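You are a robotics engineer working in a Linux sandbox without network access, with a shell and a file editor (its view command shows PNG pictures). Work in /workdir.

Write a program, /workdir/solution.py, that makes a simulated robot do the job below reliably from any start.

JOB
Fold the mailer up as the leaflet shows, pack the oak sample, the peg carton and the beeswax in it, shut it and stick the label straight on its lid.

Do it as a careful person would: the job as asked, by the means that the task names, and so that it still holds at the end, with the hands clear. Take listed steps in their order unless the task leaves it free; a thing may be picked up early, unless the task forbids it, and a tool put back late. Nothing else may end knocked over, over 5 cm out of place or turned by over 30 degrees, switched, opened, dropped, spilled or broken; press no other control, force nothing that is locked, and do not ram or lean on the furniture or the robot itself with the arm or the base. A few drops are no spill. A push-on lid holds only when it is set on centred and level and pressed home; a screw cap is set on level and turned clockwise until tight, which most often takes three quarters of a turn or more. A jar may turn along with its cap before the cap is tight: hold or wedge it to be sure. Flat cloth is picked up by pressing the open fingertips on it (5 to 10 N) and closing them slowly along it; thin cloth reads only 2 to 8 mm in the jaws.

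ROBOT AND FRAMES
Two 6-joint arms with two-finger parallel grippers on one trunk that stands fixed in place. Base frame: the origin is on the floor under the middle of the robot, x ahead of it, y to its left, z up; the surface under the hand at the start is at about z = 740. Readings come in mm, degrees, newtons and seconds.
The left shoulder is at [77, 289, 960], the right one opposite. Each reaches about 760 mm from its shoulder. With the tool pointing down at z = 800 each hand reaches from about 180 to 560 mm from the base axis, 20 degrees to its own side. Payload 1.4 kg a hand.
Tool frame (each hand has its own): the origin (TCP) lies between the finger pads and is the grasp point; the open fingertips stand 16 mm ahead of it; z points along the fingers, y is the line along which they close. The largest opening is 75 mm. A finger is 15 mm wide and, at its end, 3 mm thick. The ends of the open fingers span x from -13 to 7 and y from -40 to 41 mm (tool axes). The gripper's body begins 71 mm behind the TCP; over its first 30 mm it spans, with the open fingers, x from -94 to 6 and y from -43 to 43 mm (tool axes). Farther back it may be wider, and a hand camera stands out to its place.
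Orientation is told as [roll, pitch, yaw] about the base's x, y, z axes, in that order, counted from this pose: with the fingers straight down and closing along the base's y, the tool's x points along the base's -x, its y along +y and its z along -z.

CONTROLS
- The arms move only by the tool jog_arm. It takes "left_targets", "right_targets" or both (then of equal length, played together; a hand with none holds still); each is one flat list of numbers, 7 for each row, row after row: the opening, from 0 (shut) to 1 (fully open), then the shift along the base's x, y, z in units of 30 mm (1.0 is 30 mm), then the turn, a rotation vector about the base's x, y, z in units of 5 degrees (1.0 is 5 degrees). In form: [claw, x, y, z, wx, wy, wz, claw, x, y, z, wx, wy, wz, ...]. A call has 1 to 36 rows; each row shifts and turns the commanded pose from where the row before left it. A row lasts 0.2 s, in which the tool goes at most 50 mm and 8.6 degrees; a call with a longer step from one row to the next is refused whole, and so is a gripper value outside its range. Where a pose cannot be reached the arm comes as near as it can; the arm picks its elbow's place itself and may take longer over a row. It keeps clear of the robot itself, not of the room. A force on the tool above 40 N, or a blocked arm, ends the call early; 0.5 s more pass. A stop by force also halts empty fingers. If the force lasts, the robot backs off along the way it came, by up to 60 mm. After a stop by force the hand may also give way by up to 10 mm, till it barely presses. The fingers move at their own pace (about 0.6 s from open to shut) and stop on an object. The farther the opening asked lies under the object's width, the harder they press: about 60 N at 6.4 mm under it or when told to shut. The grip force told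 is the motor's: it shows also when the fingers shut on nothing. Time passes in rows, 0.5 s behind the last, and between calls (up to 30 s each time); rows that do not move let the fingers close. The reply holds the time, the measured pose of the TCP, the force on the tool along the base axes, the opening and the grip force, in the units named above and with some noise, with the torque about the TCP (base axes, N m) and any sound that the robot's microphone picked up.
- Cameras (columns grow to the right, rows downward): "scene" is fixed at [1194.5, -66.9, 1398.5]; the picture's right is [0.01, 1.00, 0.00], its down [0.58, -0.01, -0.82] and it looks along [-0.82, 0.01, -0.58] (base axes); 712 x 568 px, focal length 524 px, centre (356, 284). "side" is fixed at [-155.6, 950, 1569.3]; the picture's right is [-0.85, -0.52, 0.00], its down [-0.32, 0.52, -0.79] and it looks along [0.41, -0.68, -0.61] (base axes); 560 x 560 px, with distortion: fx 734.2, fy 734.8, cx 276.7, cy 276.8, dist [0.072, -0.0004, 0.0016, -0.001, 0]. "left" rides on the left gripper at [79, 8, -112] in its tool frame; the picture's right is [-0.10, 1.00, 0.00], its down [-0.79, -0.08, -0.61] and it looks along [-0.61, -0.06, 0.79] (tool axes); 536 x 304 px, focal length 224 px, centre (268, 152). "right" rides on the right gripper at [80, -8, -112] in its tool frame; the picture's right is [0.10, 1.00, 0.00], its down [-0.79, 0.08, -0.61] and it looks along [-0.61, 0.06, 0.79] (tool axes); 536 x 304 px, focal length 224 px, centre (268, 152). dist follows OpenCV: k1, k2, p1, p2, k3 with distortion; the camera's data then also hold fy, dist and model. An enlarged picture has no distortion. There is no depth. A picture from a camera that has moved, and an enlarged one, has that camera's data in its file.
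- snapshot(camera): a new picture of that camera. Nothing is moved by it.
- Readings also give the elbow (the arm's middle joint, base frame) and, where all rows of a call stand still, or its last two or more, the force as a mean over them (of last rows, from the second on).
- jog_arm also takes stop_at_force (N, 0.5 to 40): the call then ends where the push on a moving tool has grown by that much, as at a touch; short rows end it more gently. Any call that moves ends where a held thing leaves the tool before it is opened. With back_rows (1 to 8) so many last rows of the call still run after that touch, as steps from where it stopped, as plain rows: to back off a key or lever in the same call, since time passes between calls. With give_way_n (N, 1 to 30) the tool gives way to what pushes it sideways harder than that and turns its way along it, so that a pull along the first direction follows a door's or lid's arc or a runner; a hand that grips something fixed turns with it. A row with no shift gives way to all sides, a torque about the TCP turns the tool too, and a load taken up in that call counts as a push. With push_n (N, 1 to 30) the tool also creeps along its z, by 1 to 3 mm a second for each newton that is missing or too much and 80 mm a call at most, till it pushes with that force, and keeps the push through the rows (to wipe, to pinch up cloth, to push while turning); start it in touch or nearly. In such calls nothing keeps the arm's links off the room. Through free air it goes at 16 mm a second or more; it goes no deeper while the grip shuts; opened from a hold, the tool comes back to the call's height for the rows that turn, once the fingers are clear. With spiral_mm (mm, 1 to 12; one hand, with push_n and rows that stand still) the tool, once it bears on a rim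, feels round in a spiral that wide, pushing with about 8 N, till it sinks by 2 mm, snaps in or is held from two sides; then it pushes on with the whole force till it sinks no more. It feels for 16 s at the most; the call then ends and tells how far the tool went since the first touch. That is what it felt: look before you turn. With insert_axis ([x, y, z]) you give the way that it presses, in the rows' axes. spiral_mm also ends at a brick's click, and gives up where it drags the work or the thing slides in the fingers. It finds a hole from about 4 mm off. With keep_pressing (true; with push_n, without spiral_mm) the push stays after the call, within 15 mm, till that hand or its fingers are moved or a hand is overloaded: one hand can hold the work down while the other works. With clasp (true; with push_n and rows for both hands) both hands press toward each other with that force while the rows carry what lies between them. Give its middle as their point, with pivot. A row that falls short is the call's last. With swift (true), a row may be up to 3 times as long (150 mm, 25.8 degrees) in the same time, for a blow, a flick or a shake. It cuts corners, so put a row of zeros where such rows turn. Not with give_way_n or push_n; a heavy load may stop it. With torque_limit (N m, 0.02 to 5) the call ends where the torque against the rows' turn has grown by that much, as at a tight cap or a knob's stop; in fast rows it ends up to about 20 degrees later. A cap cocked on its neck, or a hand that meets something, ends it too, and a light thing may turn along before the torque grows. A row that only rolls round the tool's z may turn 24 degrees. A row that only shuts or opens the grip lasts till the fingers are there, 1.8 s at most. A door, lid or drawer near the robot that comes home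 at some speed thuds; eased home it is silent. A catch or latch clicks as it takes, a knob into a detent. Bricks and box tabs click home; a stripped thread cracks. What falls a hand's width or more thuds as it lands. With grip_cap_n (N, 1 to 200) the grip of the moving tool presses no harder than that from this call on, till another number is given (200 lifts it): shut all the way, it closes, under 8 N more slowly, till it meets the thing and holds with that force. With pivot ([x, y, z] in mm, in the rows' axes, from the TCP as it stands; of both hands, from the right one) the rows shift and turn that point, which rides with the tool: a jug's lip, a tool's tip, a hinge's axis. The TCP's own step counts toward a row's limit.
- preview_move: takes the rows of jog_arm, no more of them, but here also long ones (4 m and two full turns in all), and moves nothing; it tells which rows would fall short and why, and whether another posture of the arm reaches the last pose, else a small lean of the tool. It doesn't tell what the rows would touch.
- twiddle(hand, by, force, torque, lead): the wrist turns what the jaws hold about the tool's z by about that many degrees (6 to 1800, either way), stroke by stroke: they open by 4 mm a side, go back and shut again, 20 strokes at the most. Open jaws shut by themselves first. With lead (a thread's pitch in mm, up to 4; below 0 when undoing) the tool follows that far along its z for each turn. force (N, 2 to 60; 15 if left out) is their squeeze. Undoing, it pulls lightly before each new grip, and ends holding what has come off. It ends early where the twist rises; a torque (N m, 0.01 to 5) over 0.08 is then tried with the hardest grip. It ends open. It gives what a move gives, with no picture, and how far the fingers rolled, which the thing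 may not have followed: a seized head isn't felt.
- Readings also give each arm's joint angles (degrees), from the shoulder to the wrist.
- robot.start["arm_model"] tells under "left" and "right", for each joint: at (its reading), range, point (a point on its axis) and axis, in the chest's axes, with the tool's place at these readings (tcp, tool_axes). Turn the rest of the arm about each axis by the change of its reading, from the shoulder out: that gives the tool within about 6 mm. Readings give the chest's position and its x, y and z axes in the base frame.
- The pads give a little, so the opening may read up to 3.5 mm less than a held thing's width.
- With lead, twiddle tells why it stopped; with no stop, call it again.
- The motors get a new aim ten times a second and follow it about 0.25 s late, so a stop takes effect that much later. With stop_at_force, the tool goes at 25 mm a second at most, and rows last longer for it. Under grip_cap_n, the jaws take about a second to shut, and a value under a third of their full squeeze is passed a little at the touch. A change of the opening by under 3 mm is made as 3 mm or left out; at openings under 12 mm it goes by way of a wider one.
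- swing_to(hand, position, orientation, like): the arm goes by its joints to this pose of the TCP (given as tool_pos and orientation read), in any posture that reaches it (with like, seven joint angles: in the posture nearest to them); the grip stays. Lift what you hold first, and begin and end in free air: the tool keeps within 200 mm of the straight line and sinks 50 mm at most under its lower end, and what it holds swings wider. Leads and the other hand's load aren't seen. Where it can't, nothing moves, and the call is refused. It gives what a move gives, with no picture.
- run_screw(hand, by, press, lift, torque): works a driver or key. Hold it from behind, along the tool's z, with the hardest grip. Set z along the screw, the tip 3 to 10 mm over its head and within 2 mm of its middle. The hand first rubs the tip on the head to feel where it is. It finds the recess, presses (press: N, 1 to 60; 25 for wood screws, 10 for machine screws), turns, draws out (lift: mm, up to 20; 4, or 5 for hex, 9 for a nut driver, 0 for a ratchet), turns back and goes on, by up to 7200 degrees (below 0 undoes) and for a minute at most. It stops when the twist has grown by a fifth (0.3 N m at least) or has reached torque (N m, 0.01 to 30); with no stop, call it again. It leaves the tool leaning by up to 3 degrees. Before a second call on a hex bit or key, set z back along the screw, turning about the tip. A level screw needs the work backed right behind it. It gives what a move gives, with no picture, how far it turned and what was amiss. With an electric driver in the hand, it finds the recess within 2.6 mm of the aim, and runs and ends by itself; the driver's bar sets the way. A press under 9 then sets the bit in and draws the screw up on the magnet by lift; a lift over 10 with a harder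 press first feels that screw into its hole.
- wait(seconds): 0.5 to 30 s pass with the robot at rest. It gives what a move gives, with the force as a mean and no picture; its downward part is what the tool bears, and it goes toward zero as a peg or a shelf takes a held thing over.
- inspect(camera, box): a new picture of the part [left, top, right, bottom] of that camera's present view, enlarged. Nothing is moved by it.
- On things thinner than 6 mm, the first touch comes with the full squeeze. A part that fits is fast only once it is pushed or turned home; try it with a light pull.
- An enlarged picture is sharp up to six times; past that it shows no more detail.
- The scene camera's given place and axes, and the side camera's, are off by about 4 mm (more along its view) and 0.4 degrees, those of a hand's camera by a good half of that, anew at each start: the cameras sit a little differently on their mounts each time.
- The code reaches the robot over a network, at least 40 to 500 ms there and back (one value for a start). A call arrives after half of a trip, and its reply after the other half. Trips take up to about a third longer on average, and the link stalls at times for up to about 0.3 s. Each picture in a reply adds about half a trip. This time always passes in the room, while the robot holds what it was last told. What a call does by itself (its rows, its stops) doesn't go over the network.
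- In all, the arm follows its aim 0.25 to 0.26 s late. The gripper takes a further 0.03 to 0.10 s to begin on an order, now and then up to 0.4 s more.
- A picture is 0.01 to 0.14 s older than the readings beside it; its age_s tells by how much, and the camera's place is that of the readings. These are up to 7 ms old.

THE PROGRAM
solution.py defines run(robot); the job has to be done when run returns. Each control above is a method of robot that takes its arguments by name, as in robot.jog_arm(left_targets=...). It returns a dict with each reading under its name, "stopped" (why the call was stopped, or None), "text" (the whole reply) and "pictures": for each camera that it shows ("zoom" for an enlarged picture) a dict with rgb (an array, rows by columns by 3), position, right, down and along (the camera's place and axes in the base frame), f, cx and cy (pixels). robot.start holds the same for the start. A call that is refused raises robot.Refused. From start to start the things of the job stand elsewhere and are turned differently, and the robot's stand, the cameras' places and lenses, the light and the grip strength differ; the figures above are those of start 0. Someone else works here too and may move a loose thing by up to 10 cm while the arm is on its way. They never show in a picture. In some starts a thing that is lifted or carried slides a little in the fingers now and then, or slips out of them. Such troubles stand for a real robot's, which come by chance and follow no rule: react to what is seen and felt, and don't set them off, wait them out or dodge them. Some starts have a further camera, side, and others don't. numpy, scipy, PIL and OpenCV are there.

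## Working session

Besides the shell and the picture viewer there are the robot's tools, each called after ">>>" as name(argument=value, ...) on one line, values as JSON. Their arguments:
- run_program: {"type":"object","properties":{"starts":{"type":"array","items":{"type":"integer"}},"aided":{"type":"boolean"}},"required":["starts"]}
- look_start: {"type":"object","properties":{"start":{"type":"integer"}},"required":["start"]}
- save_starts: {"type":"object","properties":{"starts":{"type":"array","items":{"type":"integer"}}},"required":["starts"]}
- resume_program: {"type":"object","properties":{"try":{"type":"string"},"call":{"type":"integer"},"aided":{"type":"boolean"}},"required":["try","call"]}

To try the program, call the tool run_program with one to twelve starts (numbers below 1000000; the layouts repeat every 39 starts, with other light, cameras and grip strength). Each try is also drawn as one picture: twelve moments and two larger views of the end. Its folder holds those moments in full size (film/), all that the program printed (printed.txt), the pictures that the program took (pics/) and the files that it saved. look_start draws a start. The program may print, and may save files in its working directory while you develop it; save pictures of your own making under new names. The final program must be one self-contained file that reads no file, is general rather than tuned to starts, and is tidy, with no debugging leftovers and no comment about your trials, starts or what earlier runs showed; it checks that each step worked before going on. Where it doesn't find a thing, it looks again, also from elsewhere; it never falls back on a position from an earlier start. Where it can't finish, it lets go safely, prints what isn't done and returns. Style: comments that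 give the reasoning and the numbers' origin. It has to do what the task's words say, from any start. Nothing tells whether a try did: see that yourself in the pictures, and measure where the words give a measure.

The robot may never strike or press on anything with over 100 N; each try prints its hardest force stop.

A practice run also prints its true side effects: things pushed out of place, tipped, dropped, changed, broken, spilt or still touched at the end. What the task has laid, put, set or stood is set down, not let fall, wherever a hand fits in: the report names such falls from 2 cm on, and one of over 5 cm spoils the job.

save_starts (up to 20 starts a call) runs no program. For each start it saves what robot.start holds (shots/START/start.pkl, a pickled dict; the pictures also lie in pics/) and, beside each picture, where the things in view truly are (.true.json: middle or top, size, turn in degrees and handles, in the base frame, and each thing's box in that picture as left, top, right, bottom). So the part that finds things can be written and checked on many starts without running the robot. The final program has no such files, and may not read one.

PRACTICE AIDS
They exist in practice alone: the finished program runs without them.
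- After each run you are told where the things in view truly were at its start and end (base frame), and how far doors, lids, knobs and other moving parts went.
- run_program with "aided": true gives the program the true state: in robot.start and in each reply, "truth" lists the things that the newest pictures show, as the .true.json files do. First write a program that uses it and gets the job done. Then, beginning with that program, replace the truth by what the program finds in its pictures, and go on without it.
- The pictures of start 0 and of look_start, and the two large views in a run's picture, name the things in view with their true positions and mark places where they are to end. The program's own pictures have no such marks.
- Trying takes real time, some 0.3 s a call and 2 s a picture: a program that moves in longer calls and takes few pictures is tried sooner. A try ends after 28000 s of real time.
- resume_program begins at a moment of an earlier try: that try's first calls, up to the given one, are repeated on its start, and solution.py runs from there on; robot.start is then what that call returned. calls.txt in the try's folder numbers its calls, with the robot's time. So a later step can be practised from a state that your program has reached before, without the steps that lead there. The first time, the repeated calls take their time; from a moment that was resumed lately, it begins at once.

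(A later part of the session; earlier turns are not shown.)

>>> run_program(starts=[4])

```text
start 4: the program ran to its end; ended at 4 s after 14 calls; force stops 0; side effects: none; picture: runs/003_start4/film.png
truly, at the start (base frame, mm): mailer middle [412.0, -100.0, 741.0], turned -81.0 degrees; oak sample middle [504.0, 176.0, 748.0], turned -1.0 degrees; mailer inside top [416.0, -99.0, 743.0], turned -81.0 degrees; peg carton middle [463.0, 306.0, 748.0], turned -84.0 degrees; beeswax middle [292.0, 222.0, 748.0], turned -53.0 degrees; label middle [318.0, -481.0, 815.0], turned -75.0 degrees; mailer front wall middle [320.0, -113.0, 741.0], turned to 0.0 degrees (shut 90.0, open 0.0); mailer right front ear middle [338.0, -228.0, 741.0], turned to -0.0 degrees (shut 90.0, open 0.0); mailer left front ear middle [304.0, 2.0, 741.0], turned to -0.0 degrees (shut 90.0, open 0.0); mailer left inner wall middle [382.0, 101.0, 741.0], turned to 0.0 degrees (shut 90.0, open 0.0); mailer right outer wall middle [431.0, -226.0, 741.0], turned to -0.0 degrees (shut 90.0, open 0.0); mailer left wall top middle [387.0, 64.0, 741.0], turned to 0.0 degrees (shut 90.0, open 0.0); mailer left outer wall middle [393.0, 27.0, 741.0], turned to -0.0 degrees (shut 90.0, open 0.0); mailer right wall top middle [437.0, -264.0, 741.0], turned to 0.0 degrees (shut 90.0, open 0.0); mailer right inner wall middle [442.0, -301.0, 741.0], turned to 0.0 degrees (shut 90.0, open 0.0); mailer back wall middle [505.0, -86.0, 741.0], turned to -0.0 degrees (shut 90.0, open 0.0)
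truly, at the end (base frame, mm): mailer middle [412.0, -100.0, 741.0], turned -81.0 degrees; oak sample middle [504.0, 176.0, 748.0], turned -1.0 degrees; mailer inside top [416.0, -99.0, 743.0], turned -81.0 degrees; peg carton middle [463.0, 306.0, 748.0], turned -84.0 degrees; beeswax middle [292.0, 222.0, 748.0], turned -53.0 degrees; label middle [318.0, -481.0, 815.0], turned -75.0 degrees; mailer front wall middle [320.0, -113.0, 741.0], turned to 0.0 degrees (shut 90.0, open 0.0); mailer right front ear middle [338.0, -228.0, 741.0], turned to -0.0 degrees (shut 90.0, open 0.0); mailer left front ear middle [304.0, 2.0, 741.0], turned to -0.0 degrees (shut 90.0, open 0.0); mailer left inner wall middle [382.0, 101.0, 741.0], turned to 0.0 degrees (shut 90.0, open 0.0); mailer right outer wall middle [431.0, -226.0, 741.0], turned to -0.0 degrees (shut 90.0, open 0.0); mailer left wall top middle [387.0, 64.0, 741.0], turned to 0.0 degrees (shut 90.0, open 0.0); mailer left outer wall middle [393.0, 27.0, 741.0], turned to -0.0 degrees (shut 90.0, open 0.0); mailer right wall top middle [437.0, -264.0, 741.0], turned to 0.0 degrees (shut 90.0, open 0.0); mailer right inner wall middle [442.0, -301.0, 741.0], turned to 0.0 degrees (shut 90.0, open 0.0); mailer back wall middle [505.0, -86.0, 741.0], turned to -0.0 degrees (shut 90.0, open 0.0)
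truly, parts that move: mailer front wall turns from 90 (shut) to 0 (open) degrees: 0 at the start, 0 to 0 on the way, 0 at the end; mailer right front ear turns from 90 (shut) to 0 (open) degrees: -0 at the start, -0 to -0 on the way, -0 at the end; mailer left front ear turns from 90 (shut) to 0 (open) degrees: -0 at the start, -0 to -0 on the way, -0 at the end; mailer left inner wall turns from 90 (shut) to 0 (open) degrees: 0 at the start, 0 to 0 on the way, 0 at the end; mailer right outer wall turns from 90 (shut) to 0 (open) degrees: -0 at the start, -0 to -0 on the way, -0 at the end; mailer left wall top turns from 90 (shut) to 0 (open) degrees: 0 at the start, 0 to 0 on the way, 0 at the end; mailer left outer wall turns from 90 (shut) to 0 (open) degrees: -0 at the start, -0 to -0 on the way, -0 at the end; mailer right wall top turns from 90 (shut) to 0 (open) degrees: 0 at the start, 0 to 0 on the way, 0 at the end
1678.9]), 'right': array([-0.9364, -0.351 ,  0.    ]), 'down': array([-0.2096,  0.5592, -0.8021]), 'along': array([ 0.2816, -0.7511, -0.5972]), 'f': 3165.7, 'cx': 867.2, 'cy': -227.2, 'age_s': 0.099}
(568, 712, 3) {'position': array([ 133.2, 1001.5, 1678.9]), 'right': array([-0.9364, -0.351 ,  0.    ]), 'down': array([-0.2096,  0.5592, -0.8021]), 'along': array([ 0.2816, -0.7511, -0.5972]), 'f': 5540.0, 'cx': 1179.6, 'cy': 170.4, 'age_s': 0.104}
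(568, 712, 3) {'position': array([ 133.2, 1001.5, 1678.9]), 'right': array([-0.9364, -0.351 ,  0.    ]), 'down': array([-0.2096,  0.5592, -0.8021]), 'along': array([ 0.2816, -0.7511, -0.5972]), 'f': 5540.0, 'cx': 1534.6, 'cy': -7.1, 'age_s': 0.119}
(568, 712, 3) {'position': array([ 133.2, 1001.5, 1678.9]), 'right': array([-0.9364, -0.351 ,  0.    ]), 'down': array([-0.2096,  0.5592, -0.8021]), 'along': array([ 0.2816, -0.7511, -0.5972]), 'f': 5540.0, 'cx': 1960.6, 'cy': -255.6, 'age_s': 0.057}
(568, 712, 3) {'position': array([ 133.2, 1001.5, 1678.9]), 'right': array([-0.9364, -0.351 ,  0.    ]), 'down': array([-0.2096,  0.5592, -0.8021]), 'along': array([ 0.2816, -0.7511, -0.5972]), 'f': 5540.0, 'cx': 1747.6, 'cy': -575.1, 'age_s': 0.072}
(568, 712, 3) {'position': array([ 133.2, 1001.5, 1678.9]), 'right': array([-0.9364, -0.351 ,  0.    ]), 'down': array([-0.2096,  0.5592, -0.8021]), 'along': array([ 0.2816, -0.7511, -0.5972]), 'f': 5540.0, 'cx': 1321.6, 'cy': -362.1, 'age_s': 0.096}
(568, 712, 3) {'position': array([ 133.2, 1001.5, 1678.9]), 'right': array([-0.9364, -0.351 ,  0.    ]), 'down': array([-0.2096,  0.5592, -0.8021]), 'along': array([ 0.2816, -0.7511, -0.5972]), 'f': 5540.0, 'cx': 2102.6, 'cy': -823.6, 'age_s': 0.055}
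(568, 712, 3) {'position': array([ 133.2, 1001.5, 1678.9]), 'right': array([-0.9364, -0.351 ,  0.    ]), 'down': array([-0.2096,  0.5592, -0.8021]), 'along': array([ 0.2816, -0.7511, -0.5972]), 'f': 5540.0, 'cx': 1037.6, 'cy': -113.6, 'age_s': 0.069}
(568, 712, 3) {'position': array([ 133.2, 1001.5, 1678.9]), 'right': array([-0.9364, -0.351 ,  0.    ]), 'down': array([-0.2096,  0.5592, -0.8021]), 'along': array([ 0.2816, -0.7511, -0.5972]), 'f': 5540.0, 'cx': 2280.1, 'cy': -468.6, 'age_s': 0.094}
(568, 712, 3) {'position': array([ 133.2, 1001.5, 1678.9]), 'right': array([-0.9364, -0.351 ,  0.    ]), 'down': array([-0.2096,  0.5592, -0.8021]), 'along': array([ 0.2816, -0.7511, -0.5972]), 'f': 2110.5, 'cx': 264.0, 'cy': 146.1, 'age_s': 0.109}
2.70 times; it has an f, cx and cy of its own
```

```bash
cd /workdir; ls -R runs/003_start4; cat runs/003_start4/calls.txt
```

```text
runs/003_start4:
calls.txt
film
film.png
pics
printed.txt
solution.py

runs/003_start4/film:
00_0s.png
01_0s.png
02_0s.png
03_0s.png
04_0s.png
05_0s.png
06_4s.png
07_4s.png
08_4s.png
09_4s.png
10_4s.png
11_4s.png

runs/003_start4/pics:
000_left.json
000_left.png
000_right.json
000_right.png
000_scene.json
000_scene.png
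000_side.json
000_side.png
001_zoom.json
001_zoom.png
002_zoom.json
002_zoom.png
003_zoom.json
003_zoom.png
004_zoom.json
004_zoom.png
005_zoom.json
005_zoom.png
006_zoom.json
006_zoom.png
007_zoom.json
007_zoom.png
008_zoom.json
008_zoom.png
009_zoom.json
009_zoom.png
010_zoom.json
010_zoom.png
011_zoom.json
011_zoom.png
012_zoom.json
012_zoom.png
013_zoom.json
013_zoom.png
014_zoom.json
014_zoom.png
1 0.1 s inspect
2 0.4 s inspect
3 0.7 s inspect
4 1.0 s inspect
5 1.3 s inspect
6 1.6 s inspect
7 1.8 s inspect
8 2.1 s inspect
9 2.4 s inspect
10 2.7 s inspect
11 3.0 s inspect
12 3.2 s inspect
13 3.5 s inspect
14 3.8 s inspect
```

```bash
cd /workdir; cat > mont.py <<'E'
import sys
from PIL import Image, ImageDraw
def mont(files,out,cols=3,w=None):
    ims=[Image.open(f).convert('RGB') for f in files]
    if w: ims=[i.resize((w,int(i.height*w/i.width)),Image.LANCZOS) for i in ims]
    W=max(i.width for i in ims);H=max(i.height for i in ims)
    rows=(len(ims)+cols-1)//cols
    M=Image.new('RGB',(W*min(cols,len(ims)),H*rows))
    for k,i in enumerate(ims):
        M.paste(i,(W*(k%cols),H*(k//cols)))
        ImageDraw.Draw(M).text((W*(k%cols)+3,H*(k//cols)+3),files[k].split('/')[-1],fill=(255,255,0))
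    M.save(out)
if __name__=='__main__':
    out=sys.argv[1];cols=int(sys.argv[2]);w=int(sys.argv[3])
    mont(sys.argv[4:],out,cols,w or None)
E
R=runs/003_start4/pics; python3 mont.py tmp/a.png 3 0 $R/001_zoom.png $R/013_zoom.png $R/008_zoom.png $R/007_zoom.png $R/006_zoom.png $R/011_zoom.png;  python3 mont.py tmp/b.png 3 0 $R/009_zoom.png $R/010_zoom.png $R/012_zoom.png $R/004_zoom.png $R/005_zoom.png $R/014_zoom.png
```

```text
(no output)
```

View /workdir/tmp/a.png

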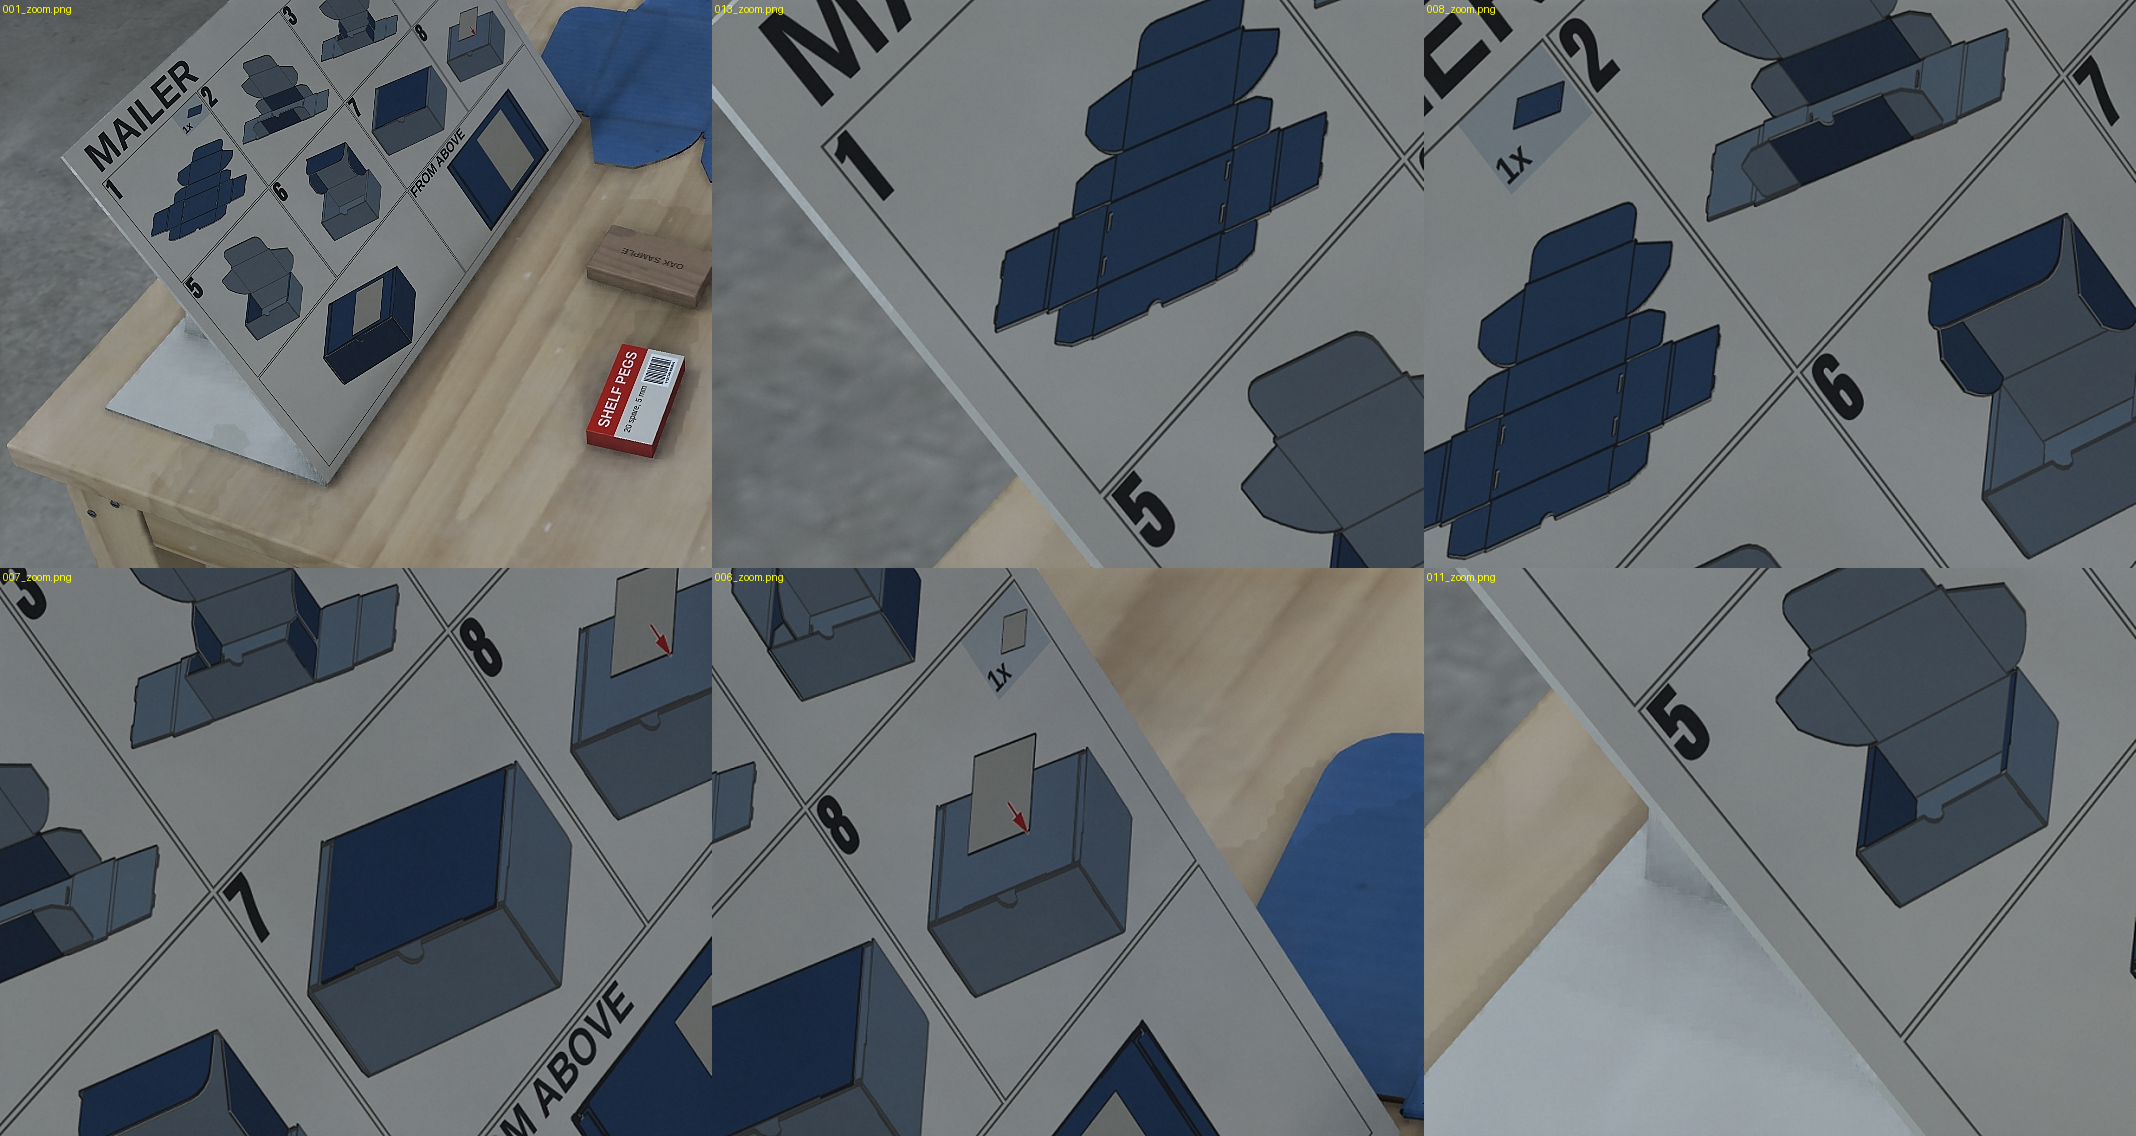

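View /workdir/tmp/b.png

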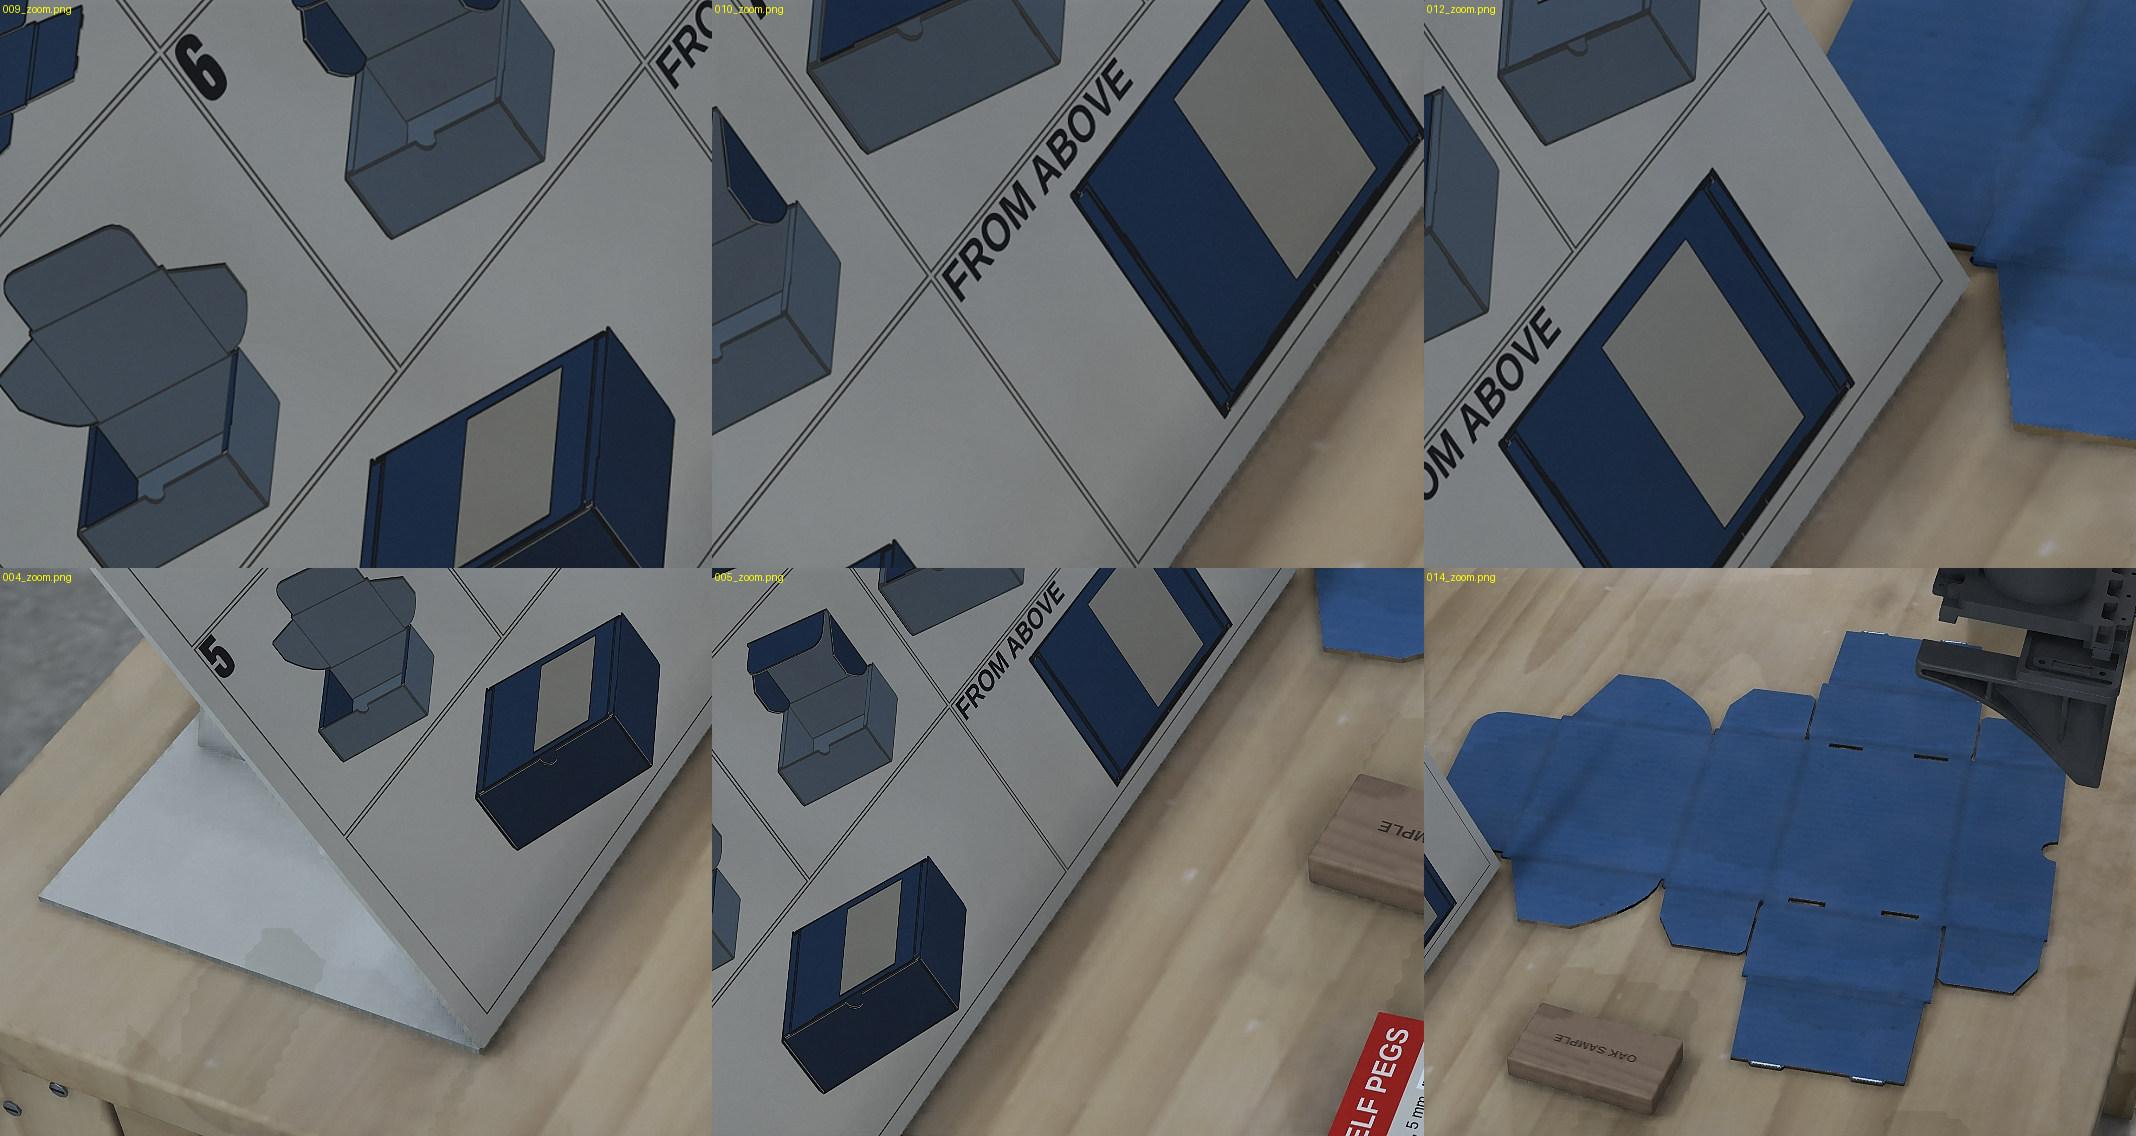

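```bash
cd /workdir; python3 - <<'E'
import json,glob,numpy as np,collections
acc=collections.defaultdict(list)
for i in range(39):
    d={}
    for f in glob.glob(f'/workdir/shots/{i}/pics/*.true.json'):
        for t in json.load(open(f))['things']:
            d[t['name']]=t
    m=d['mailer'];c=np.array(m['centre']);a=np.radians(m['yaw'])
    R=np.array([[np.cos(a),-np.sin(a),0],[np.sin(a),np.cos(a),0],[0,0,1]])
    for n,t in d.items():
        if n.startswith('mailer'):
            for k in ['centre','pivot','top']:
                if k in t: acc[n,k].append(R.T@(np.array(t[k])-c))
            if 'handles' in t: acc[n,'h'].append(R.T@(np.array(t['handles'][0])-c))
            if 'axis' in t: acc[n,'axis'].append(R.T@(np.array(t['axis'])))
        if n=='label feeder' and i<4: print(t, d['label'])
for k in sorted(acc): print(k,len(acc[k]),np.round(np.mean(acc[k],0),1),np.round(np.std(acc[k],0),1))
for i in range(39):
    import pickle
    s=pickle.load(open(f'shots/{i}/start.pkl','rb'))
    p=s['pictures']
    print(i,[ (k,p[k]['rgb'].shape[:2],np.round(p[k]['position']).astype(int).tolist(),round(p[k]['f']),'dist' in p[k]) for k in p if k in('scene','side')], round(p['left']['f']), p['left']['rgb'].shape[:2], 'dist' in p['left'], s['chest position'])
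E
```

```text
{'name': 'label feeder', 'centre': [389.0, -310.0, 777.0], 'size': [120.0, 118.0, 75.0], 'yaw': -118.0, 'tilt': 0, 'foot_top_z': [740.0, 815.0]} {'name': 'label', 'centre': [360.0, -294.0, 815.0], 'size': [76.0, 100.0, 0.0], 'yaw': -118.0, 'tilt': 0, 'foot_top_z': [814.0, 816.0]}
{'name': 'label feeder', 'centre': [272.0, -298.0, 777.0], 'size': [120.0, 118.0, 75.0], 'yaw': -65.0, 'tilt': 0, 'foot_top_z': [740.0, 815.0], 'box': [0, 23, 101, 146]} {'name': 'label', 'centre': [242.0, -312.0, 815.0], 'size': [76.0, 100.0, 0.0], 'yaw': -65.0, 'tilt': 0, 'foot_top_z': [814.0, 816.0], 'box': [0, 75, 27, 120]}
('mailer', 'centre') 39 [0. 0. 0.] [0. 0. 0.]
('mailer back wall', 'axis') 28 [ 1. -0.  0.] [0. 0. 0.]
('mailer back wall', 'centre') 28 [ 0.  93.8  0. ] [0.6 0.4 0. ]
('mailer back wall', 'pivot') 28 [ 0.1 59.   0. ] [0.4 0.4 0. ]
('mailer front wall', 'axis') 36 [-1. -0.  0.] [0. 0. 0.]
('mailer front wall', 'centre') 36 [ -0.1 -93.2   0. ] [0.7 0.4 0. ]
('mailer front wall', 'pivot') 36 [ -0.1 -59.1   0. ] [0.6 0.3 0. ]
('mailer inside', 'top') 39 [-0.1  4.1  2. ] [0.4 0.2 0. ]
('mailer left back ear', 'axis') 15 [0. 1. 0.] [0. 0. 0.]
('mailer left back ear', 'centre') 15 [-116.3   92.5    0. ] [0.5 0.5 0. ]
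('mailer left back ear', 'h') 15 [-136.7   88.6    0. ] [0.7 0.5 0. ]
('mailer left back ear', 'pivot') 15 [-89.8  94.5   0. ] [0.7 0.3 0. ]
('mailer left front ear', 'axis') 33 [-0.  1.  0.] [0. 0. 0.]
('mailer left front ear', 'centre') 33 [-116.4  -92.1    0. ] [0.7 0.7 0. ]
('mailer left front ear', 'h') 33 [-136.9  -88.3    0. ] [0.6 0.8 0. ]
('mailer left front ear', 'pivot') 33 [-89.9 -94.3   0. ] [0.7 0.6 0. ]
('mailer left inner wall', 'axis') 29 [0. 1. 0.] [0. 0. 0.]
('mailer left inner wall', 'centre') 29 [-2.031e+02  1.000e-01  0.000e+00] [0.3 1.  0. ]
('mailer left inner wall', 'h') 29 [-2.294e+02  2.000e-01  0.000e+00] [0.4 1.  0. ]
('mailer left inner wall', 'pivot') 29 [-1.692e+02  1.000e-01  0.000e+00] [0.4 0.7 0. ]
('mailer left lid wing', 'axis') 3 [0. 1. 0.] [0. 0. 0.]
('mailer left lid wing', 'centre') 3 [-106.6  186.2    0. ] [0.5 0.5 0. ]
('mailer left lid wing', 'h') 3 [-132.9  197.7    0. ] [0.7 0.2 0. ]
('mailer left lid wing', 'pivot') 3 [-81.1 184.2   0. ] [0.1 0.6 0. ]
('mailer left outer wall', 'axis') 33 [-0.  1.  0.] [0. 0. 0.]
('mailer left outer wall', 'centre') 33 [-128.   -0.    0.] [0.4 0.6 0. ]
('mailer left outer wall', 'pivot') 33 [-93.3  -0.    0. ] [0.4 0.5 0. ]
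('mailer left wall top', 'axis') 32 [0. 1. 0.] [0. 0. 0.]
('mailer left wall top', 'centre') 32 [-1.659e+02  1.000e-01  0.000e+00] [0.5 0.9 0. ]
('mailer left wall top', 'pivot') 32 [-1.623e+02  1.000e-01  0.000e+00] [0.4 0.8 0. ]
('mailer lid', 'axis') 7 [1. 0. 0.] [0. 0. 0.]
('mailer lid', 'centre') 7 [  0.4 185.5   0. ] [0.9 0.3 0. ]
('mailer lid', 'pivot') 7 [  0.3 128.    0. ] [1.  0.3 0. ]
('mailer right back ear', 'axis') 27 [ 0. -1.  0.] [0. 0. 0.]
('mailer right back ear', 'centre') 27 [116.1  92.1   0. ] [0.6 0.7 0. ]
('mailer right back ear', 'h') 27 [136.8  88.4   0. ] [0.6 0.8 0. ]
('mailer right back ear', 'pivot') 27 [89.7 94.3  0. ] [0.5 0.6 0. ]
('mailer right front ear', 'axis') 35 [ 0. -1.  0.] [0. 0. 0.]
('mailer right front ear', 'centre') 35 [116.2 -92.1   0. ] [0.5 0.7 0. ]
('mailer right front ear', 'h') 35 [136.8 -88.2   0. ] [0.6 0.8 0. ]
('mailer right front ear', 'pivot') 35 [ 90.  -94.2   0. ] [0.6 0.6 0. ]
('mailer right inner wall', 'axis') 28 [ 0. -1.  0.] [0. 0. 0.]
('mailer right inner wall', 'centre') 28 [2.03e+02 1.00e-01 0.00e+00] [0.4 1.1 0. ]
('mailer right inner wall', 'h') 28 [2.293e+02 1.000e-01 0.000e+00] [0.4 1.2 0. ]
('mailer right inner wall', 'pivot') 28 [1.69e+02 1.00e-01 0.00e+00] [0.3 1.  0. ]
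('mailer right lid wing', 'axis') 7 [ 0. -1.  0.] [0. 0. 0.]
('mailer right lid wing', 'centre') 7 [107.5 185.6   0. ] [1.  0.4 0. ]
('mailer right lid wing', 'h') 7 [133.8 197.2   0. ] [1.  0.8 0. ]
('mailer right lid wing', 'pivot') 7 [ 82.  183.8   0. ] [1.  0.4 0. ]
('mailer right outer wall', 'axis') 34 [ 0. -1.  0.] [0. 0. 0.]
('mailer right outer wall', 'centre') 34 [ 1.279e+02 -1.000e-01  0.000e+00] [0.4 0.7 0. ]
('mailer right outer wall', 'pivot') 34 [93.2 -0.1  0. ] [0.4 0.6 0. ]
('mailer right wall top', 'axis') 36 [ 0. -1.  0.] [0. 0. 0.]
('mailer right wall top', 'centre') 36 [1.658e+02 1.000e-01 0.000e+00] [0.4 1.  0. ]
('mailer right wall top', 'pivot') 36 [1.622e+02 1.000e-01 0.000e+00] [0.4 0.9 0. ]
('mailer tuck flap', 'axis') 1 [1. 0. 0.] [0. 0. 0.]
('mailer tuck flap', 'centre') 1 [  1.1 273.5   0. ] [0. 0. 0.]
('mailer tuck flap', 'h') 1 [  0.3 296.8   0. ] [0. 0. 0.]
('mailer tuck flap', 'pivot') 1 [  0.9 243.2   0. ] [0. 0. 0.]
0 [('scene', (568, 712), [1194, -67, 1398], 524, False), ('side', (560, 560), [-156, 950, 1569], 734, True)] 224 (304, 536) False [-0.0, 0.0, 960.1]
1 [('scene', (568, 712), [-368, 1284, 1900], 780, False), ('side', (560, 560), [-34, 758, 1482], 404, True)] 224 (304, 536) False [0.0, -0.2, 960.0]
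2 [('scene', (568, 712), [108, 794, 1417], 661, False), ('side', (560, 560), [-102, 1409, 1790], 748, True)] 224 (304, 536) False [0.0, -0.1, 960.0]
3 [('scene', (568, 712), [213, 832, 1375], 780, False), ('side', (560, 560), [80, 1477, 1734], 748, True)] 224 (304, 536) False [-0.0, -0.1, 960.0]
4 [('scene', (568, 712), [133, 1002, 1679], 780, False), ('side', (560, 560), [-690, 1426, 2190], 748, True)] 224 (304, 536) False [0.1, -0.0, 959.9]
5 [('scene', (568, 712), [180, 915, 1493], 680, False), ('side', (560, 560), [979, 543, 1493], 495, True)] 224 (304, 536) False [0.0, -0.0, 960.0]
6 [('scene', (568, 712), [58, 1013, 1699], 780, False), ('side', (560, 560), [1049, 181, 1489], 441, True)] 224 (304, 536) False [-0.0, 0.2, 960.0]
7 [('scene', (568, 712), [-432, 1143, 1994], 780, False), ('side', (560, 560), [1112, 242, 1526], 436, True)] 224 (304, 536) False [0.2, 0.1, 960.0]
8 [('scene', (568, 712), [956, 435, 1638], 520, False), ('side', (560, 560), [129, -694, 1427], 576, True)] 224 (304, 536) False [0.0, 0.0, 959.9]
9 [('scene', (568, 712), [839, -393, 1676], 584, False), ('side', (560, 560), [195, 673, 1667], 493, True)] 224 (304, 536) False [-0.0, -0.1, 959.7]
10 [('scene', (568, 712), [-65, 764, 1867], 780, False), ('side', (560, 560), [922, -574, 1622], 502, True)] 224 (304, 536) False [0.0, 0.1, 960.0]
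11 [('scene', (568, 712), [840, 389, 1627], 522, False), ('side', (560, 560), [-256, 892, 2277], 748, True)] 224 (304, 536) False [-0.0, 0.1, 960.1]
12 [('scene', (568, 712), [159, 772, 1459], 674, False), ('side', (560, 560), [966, -539, 1459], 416, True)] 224 (304, 536) False [0.1, 0.2, 960.0]
13 [('scene', (568, 712), [72, -873, 1406], 644, False), ('side', (560, 560), [17, 856, 1768], 748, True)] 224 (304, 536) False [0.0, -0.0, 960.0]
14 [('scene', (568, 712), [129, -665, 1509], 650, False), ('side', (560, 560), [1080, 386, 1580], 520, True)] 224 (304, 536) False [0.1, 0.2, 960.2]
15 [('scene', (568, 712), [741, -642, 1588], 637, False), ('side', (560, 560), [263, 682, 1588], 554, True)] 224 (304, 536) False [0.2, 0.1, 960.0]
16 [('scene', (568, 712), [1153, -178, 1542], 584, False), ('side', (560, 560), [116, 294, 1848], 408, True)] 224 (304, 536) False [-0.2, -0.1, 960.2]
17 [('scene', (568, 712), [221, 1079, 1749], 780, False), ('side', (560, 560), [-329, 1163, 2000], 748, True)] 224 (304, 536) False [-0.0, -0.2, 959.9]
18 [('scene', (568, 712), [703, -733, 1424], 643, False), ('side', (560, 560), [79, -765, 1424], 536, True)] 224 (304, 536) False [0.1, -0.0, 959.9]
19 [('scene', (568, 712), [822, 669, 1499], 519, False), ('side', (560, 560), [-600, 1703, 1974], 748, True)] 224 (304, 536) False [0.1, -0.2, 960.0]
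20 [('scene', (568, 712), [105, 1111, 1643], 780, False), ('side', (560, 560), [1193, -100, 1453], 381, True)] 224 (304, 536) False [-0.0, 0.0, 960.1]
21 [('scene', (568, 712), [-51, 732, 1399], 582, False), ('side', (560, 560), [1086, -479, 1399], 414, True)] 224 (304, 536) False [-0.2, 0.0, 960.0]
22 [('scene', (568, 712), [830, 614, 1576], 540, False), ('side', (560, 560), [-146, -809, 1669], 691, True)] 224 (304, 536) False [-0.0, -0.1, 960.2]
23 [('scene', (568, 712), [961, 432, 1676], 530, False), ('side', (560, 560), [-39, 707, 1566], 386, True)] 224 (304, 536) False [-0.1, -0.2, 960.1]
24 [('scene', (568, 712), [968, -112, 1661], 518, False), ('side', (560, 560), [113, 59, 1888], 421, True)] 224 (304, 536) False [-0.0, 0.1, 960.0]
25 [('scene', (568, 712), [160, 760, 1547], 614, False), ('side', (560, 560), [53, -532, 1670], 579, True)] 224 (304, 536) False [0.1, -0.0, 960.1]
26 [('scene', (568, 712), [898, -295, 1564], 583, False), ('side', (560, 560), [202, 822, 1507], 463, True)] 224 (304, 536) False [-0.0, -0.1, 960.1]
27 [('scene', (568, 712), [103, 1080, 1708], 780, False), ('side', (560, 560), [1039, -19, 1491], 418, True)] 224 (304, 536) False [0.2, 0.2, 960.1]
28 [('scene', (568, 712), [135, 791, 1484], 624, False), ('side', (560, 560), [971, 180, 1659], 433, True)] 224 (304, 536) False [0.0, -0.1, 960.0]
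29 [('scene', (568, 712), [244, 826, 1426], 579, False), ('side', (560, 560), [1071, 343, 1426], 557, True)] 224 (304, 536) False [-0.1, -0.0, 960.2]
30 [('scene', (568, 712), [1101, 176, 1513], 531, False), ('side', (560, 560), [244, 933, 1513], 447, True)] 224 (304, 536) False [0.1, 0.1, 960.1]
31 [('scene', (568, 712), [-153, 1055, 1703], 752, False), ('side', (560, 560), [1041, 461, 1546], 519, True)] 224 (304, 536) False [0.1, 0.1, 960.1]
32 [('scene', (568, 712), [107, 842, 1470], 642, False), ('side', (560, 560), [1077, -12, 1585], 389, True)] 224 (304, 536) False [0.0, -0.0, 959.9]
33 [('scene', (568, 712), [92, 863, 1542], 605, False), ('side', (560, 560), [-68, 1421, 2017], 748, True)] 224 (304, 536) False [-0.0, -0.0, 960.0]
34 [('scene', (568, 712), [-612, 1153, 1820], 780, False), ('side', (560, 560), [12, 1116, 1638], 748, True)] 224 (304, 536) False [-0.0, -0.1, 960.0]
35 [('scene', (568, 712), [240, 709, 1664], 520, False), ('side', (560, 560), [1247, -14, 1515], 366, True)] 224 (304, 536) False [0.1, 0.1, 959.9]
36 [('scene', (568, 712), [-579, 1209, 1845], 780, False), ('side', (560, 560), [1047, -349, 1444], 391, True)] 224 (304, 536) False [0.1, 0.0, 959.9]
37 [('scene', (568, 712), [154, 910, 1432], 583, False), ('side', (560, 560), [993, -100, 1662], 382, True)] 224 (304, 536) False [0.1, -0.1, 960.0]
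38 [('scene', (568, 712), [264, 637, 1600], 661, False), ('side', (560, 560), [1126, 171, 1600], 462, True)] 224 (304, 536) False [-0.0, 0.2, 959.8]
```

```bash
cd /workdir; mkdir -p src
cat > solution.py <<'E'
import numpy as np
from scipy.spatial.transform import Rotation as Rot
def proj(c,P):
    d=np.array(P)-c['position']; z=d@c['along']
    return np.array([c['cx']+c['f']*(d@c['right'])/z, c['cy']+c['f']*(d@c['down'])/z]), z
def zoom(robot,name,P,half):
    c=robot.start['pictures'][name]; p,z=proj(c,P); h=half*c['f']/z
    return robot.inspect(camera=name,box=[int(p[0]-h),int(p[1]-h),int(p[0]+h),int(p[1]+h)])
def show(r,tag):
    print(tag,r['clock'],r['stopped'],[r[k] for k in ['left_tool_pos','left_orientation','left_contact_force','left_width','right_tool_pos','right_orientation','right_contact_force']],list(r.get('pictures',{})))
def run(robot):
    s=robot.start; show(s,'start')
    c=[353,-7,741]
    for P in [[353,-7,741],[353,-160,741],[353,160,741],[550,-7,741],[270,-90,741],[270,90,741]]:
        zoom(robot,'side',P,130)
    # left hand to a place in view of both cameras
    d=(np.array([420,200,900])-s['left_tool_pos'])/30/6
    r=robot.jog_arm(left_targets=[1,*d,0,0,0]*6); show(r,'moved'); print(r['text'])
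    for k in range(3):
        r=robot.jog_arm(left_targets=[1,0,0,0,0,0,0]); show(r,'still')
    P=np.array(r['left_tool_pos'])+[20,0,50]
    zoom(robot,'side',P,100);zoom(robot,'scene',P,100)
    r=robot.jog_arm(left_targets=[1,0,0,0,0,0,-1.5]*12); show(r,'yaw')
    P=np.array(r['left_tool_pos'])+[0,-20,50]
    zoom(robot,'side',P,100);zoom(robot,'scene',P,100)
    r=robot.jog_arm(left_targets=[0,0,0,0,0,-1.5,0]*6); show(r,'tilt')
    P=np.array(r['left_tool_pos'])+[-30,-20,30]
    zoom(robot,'side',P,100);zoom(robot,'scene',P,100)
    zoom(robot,'side',r['left_tool_pos'],50)
    r=robot.jog_arm(left_targets=[0,0,0,0,0,1.5,0]*6+[0,0,0,0,0,0,1.5]*12+[0.5,0,0,0,0,-1.5,0]*6); show(r,'tilt')
    P=np.array(r['left_tool_pos'])+[-20,0,40]
    zoom(robot,'side',P,100);zoom(robot,'scene',P,100)
    zoom(robot,'side',r['left_tool_pos'],50)
    print(robot.preview_move(left_targets=[1,20,0,0,0,0,0]))
E
```

```text
(no output)
```

>>> run_program(starts=[32], aided=true)

```text
start 32: the program ran to its end; ended at 17 s after 24 calls; force stops 0; side effects: none; picture: runs/004_start32/film.png
truly, at the start (base frame, mm): mailer middle [353.0, -7.0, 741.0], turned -92.0 degrees; oak sample middle [530.0, 212.0, 748.0], turned 17.0 degrees; mailer inside top [357.0, -7.0, 743.0], turned -92.0 degrees; peg carton middle [457.0, 341.0, 748.0], turned 40.0 degrees; beeswax middle [287.0, 333.0, 748.0], turned 145.0 degrees; label middle [359.0, -343.0, 815.0], turned -80.0 degrees; mailer left inner wall middle [359.0, 196.0, 741.0], turned to 0.0 degrees (shut 90.0, open 0.0); mailer right outer wall middle [349.0, -134.0, 741.0], turned to -0.0 degrees (shut 90.0, open 0.0); mailer left wall top middle [358.0, 159.0, 741.0], turned to 0.0 degrees (shut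 90.0, open 0.0); mailer right front ear middle [257.0, -120.0, 741.0], turned to -0.0 degrees (shut 90.0, open 0.0); mailer right wall top middle [348.0, -172.0, 741.0], turned to 0.0 degrees (shut 90.0, open 0.0); mailer left outer wall middle [357.0, 121.0, 741.0], turned to -0.0 degrees (shut 90.0, open 0.0); mailer right inner wall middle [347.0, -210.0, 741.0], turned to 0.0 degrees (shut 90.0, open 0.0); mailer left front ear middle [264.0, 112.0, 741.0], turned to -0.0 degrees (shut 90.0, open 0.0); mailer front wall middle [260.0, -4.0, 741.0], turned to 0.0 degrees (shut 90.0, open 0.0); mailer right back ear middle [442.0, -125.0, 741.0], turned to 0.0 degrees (shut 90.0, open 0.0)
truly, at the end (base frame, mm): mailer middle [353.0, -7.0, 741.0], turned -92.0 degrees; oak sample middle [530.0, 212.0, 748.0], turned 17.0 degrees; mailer inside top [357.0, -7.0, 743.0], turned -92.0 degrees; peg carton middle [457.0, 341.0, 748.0], turned 40.0 degrees; beeswax middle [287.0, 333.0, 748.0], turned 145.0 degrees; label middle [359.0, -343.0, 815.0], turned -80.0 degrees; mailer left inner wall middle [359.0, 196.0, 741.0], turned to 0.0 degrees (shut 90.0, open 0.0); mailer left wall top middle [358.0, 159.0, 741.0], turned to 0.0 degrees (shut 90.0, open 0.0); mailer left back ear middle [448.0, 107.0, 741.0], turned to 0.0 degrees (shut 90.0, open 0.0); mailer left outer wall middle [357.0, 121.0, 741.0], turned to -0.0 degrees (shut 90.0, open 0.0); mailer right outer wall middle [349.0, -134.0, 741.0], turned to -0.0 degrees (shut 90.0, open 0.0); mailer right front ear middle [257.0, -120.0, 741.0], turned to -0.0 degrees (shut 90.0, open 0.0); mailer right wall top middle [348.0, -172.0, 741.0], turned to 0.0 degrees (shut 90.0, open 0.0); mailer left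 lid wing middle [542.0, 96.0, 741.0], turned to 0.0 degrees (shut 90.0, open 0.0); mailer left front ear middle [264.0, 112.0, 741.0], turned to -0.0 degrees (shut 90.0, open 0.0); mailer right inner wall middle [347.0, -210.0, 741.0], turned to 0.0 degrees (shut 90.0, open 0.0)
truly, parts that move: mailer left inner wall turns from 90 (shut) to 0 (open) degrees: 0 at the start, 0 to 0 on the way, 0 at the end; mailer right outer wall turns from 90 (shut) to 0 (open) degrees: -0 at the start, -0 to -0 on the way, -0 at the end; mailer left wall top turns from 90 (shut) to 0 (open) degrees: 0 at the start, 0 to 0 on the way, 0 at the end; mailer right front ear turns from 90 (shut) to 0 (open) degrees: -0 at the start, -0 to -0 on the way, -0 at the end; mailer right wall top turns from 90 (shut) to 0 (open) degrees: 0 at the start, 0 to 0 on the way, 0 at the end; mailer left outer wall turns from 90 (shut) to 0 (open) degrees: -0 at the start, -0 to -0 on the way, -0 at the end; mailer right inner wall turns from 90 (shut) to 0 (open) degrees: 0 at the start, 0 to 0 on the way, 0 at the end; mailer left front ear turns from 90 (shut) to 0 (open) degrees: -0 at the start, -0 to -0 on the way, -0 at the end
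aw': -92.0}, {'name': 'peg carton', 'centre': [457.0, 341.0, 748.0], 'size': [85.0, 50.0, 16.0], 'yaw': 40.0, 'tilt': 0, 'foot_top_z': [740.0, 756.0]}, {'name': 'beeswax', 'centre': [287.0, 333.0, 748.0], 'size': [54.0, 54.0, 17.0], 'yaw': 145.0, 'tilt': 0, 'foot_top_z': [740.0, 757.0]}, {'name': 'label', 'centre': [359.0, -343.0, 815.0], 'size': [76.0, 100.0, 0.0], 'yaw': -80.0, 'tilt': 0, 'foot_top_z': [814.0, 816.0]}, {'name': 'mailer left inner wall', 'centre': [359.0, 196.0, 741.0], 'handles': [[360.0, 223.0, 741.0]], 'moves': 'turns', 'axis': [1.0, -0.03, 0.0], 'pivot': [358.0, 162.0, 741.0], 'now': 0.0, 'shut_open': [90.0, 0.0]}, {'name': 'mailer left wall top', 'centre': [358.0, 159.0, 741.0], 'moves': 'turns', 'axis': [1.0, -0.03, 0.0], 'pivot': [358.0, 156.0, 741.0], 'now': 0.0, 'shut_open': [90.0, 0.0]}, {'name': 'mailer left back ear', 'centre': [448.0, 107.0, 741.0], 'handles': [[445.0, 128.0, 741.0]], 'moves': 'turns', 'axis': [1.0, -0.03, 0.0], 'pivot': [450.0, 81.0, 741.0], 'now': 0.0, 'shut_open': [90.0, 0.0]}, {'name': 'mailer left outer wall', 'centre': [357.0, 121.0, 741.0], 'moves': 'turns', 'axis': [1.0, -0.03, 0.0], 'pivot': [356.0, 87.0, 741.0], 'now': -0.0, 'shut_open': [90.0, 0.0]}, {'name': 'mailer right outer wall', 'centre': [349.0, -134.0, 741.0], 'moves': 'turns', 'axis': [-1.0, 0.03, 0.0], 'pivot': [350.0, -100.0, 741.0], 'now': -0.0, 'shut_open': [90.0, 0.0]}, {'name': 'mailer right front ear', 'centre': [257.0, -120.0, 741.0], 'handles': [[261.0, -141.0, 741.0]], 'moves': 'turns', 'axis': [-1.0, 0.03, 0.0], 'pivot': [256.0, -94.0, 741.0], 'now': -0.0, 'shut_open': [90.0, 0.0]}, {'name': 'mailer right wall top', 'centre': [348.0, -172.0, 741.0], 'moves': 'turns', 'axis': [-1.0, 0.03, 0.0], 'pivot': [348.0, -169.0, 741.0], 'now': 0.0, 'shut_open':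 [90.0, 0.0]}, {'name': 'mailer left lid wing', 'centre': [542.0, 96.0, 741.0], 'handles': [[554.0, 122.0, 741.0]], 'moves': 'turns', 'axis': [1.0, -0.03, 0.0], 'pivot': [539.0, 70.0, 741.0], 'now': 0.0, 'shut_open': [90.0, 0.0]}, {'name': 'mailer left front ear', 'centre': [264.0, 112.0, 741.0], 'handles': [[269.0, 133.0, 741.0]], 'moves': 'turns', 'axis': [1.0, -0.03, 0.0], 'pivot': [261.0, 86.0, 741.0], 'now': -0.0, 'shut_open': [90.0, 0.0]}, {'name': 'mailer right inner wall', 'centre': [347.0, -210.0, 741.0], 'handles': [[346.0, -236.0, 741.0]], 'moves': 'turns', 'axis': [-1.0, 0.03, 0.0], 'pivot': [348.0, -176.0, 741.0], 'now': 0.0, 'shut_open': [90.0, 0.0]}], 'pictures': {}}
```

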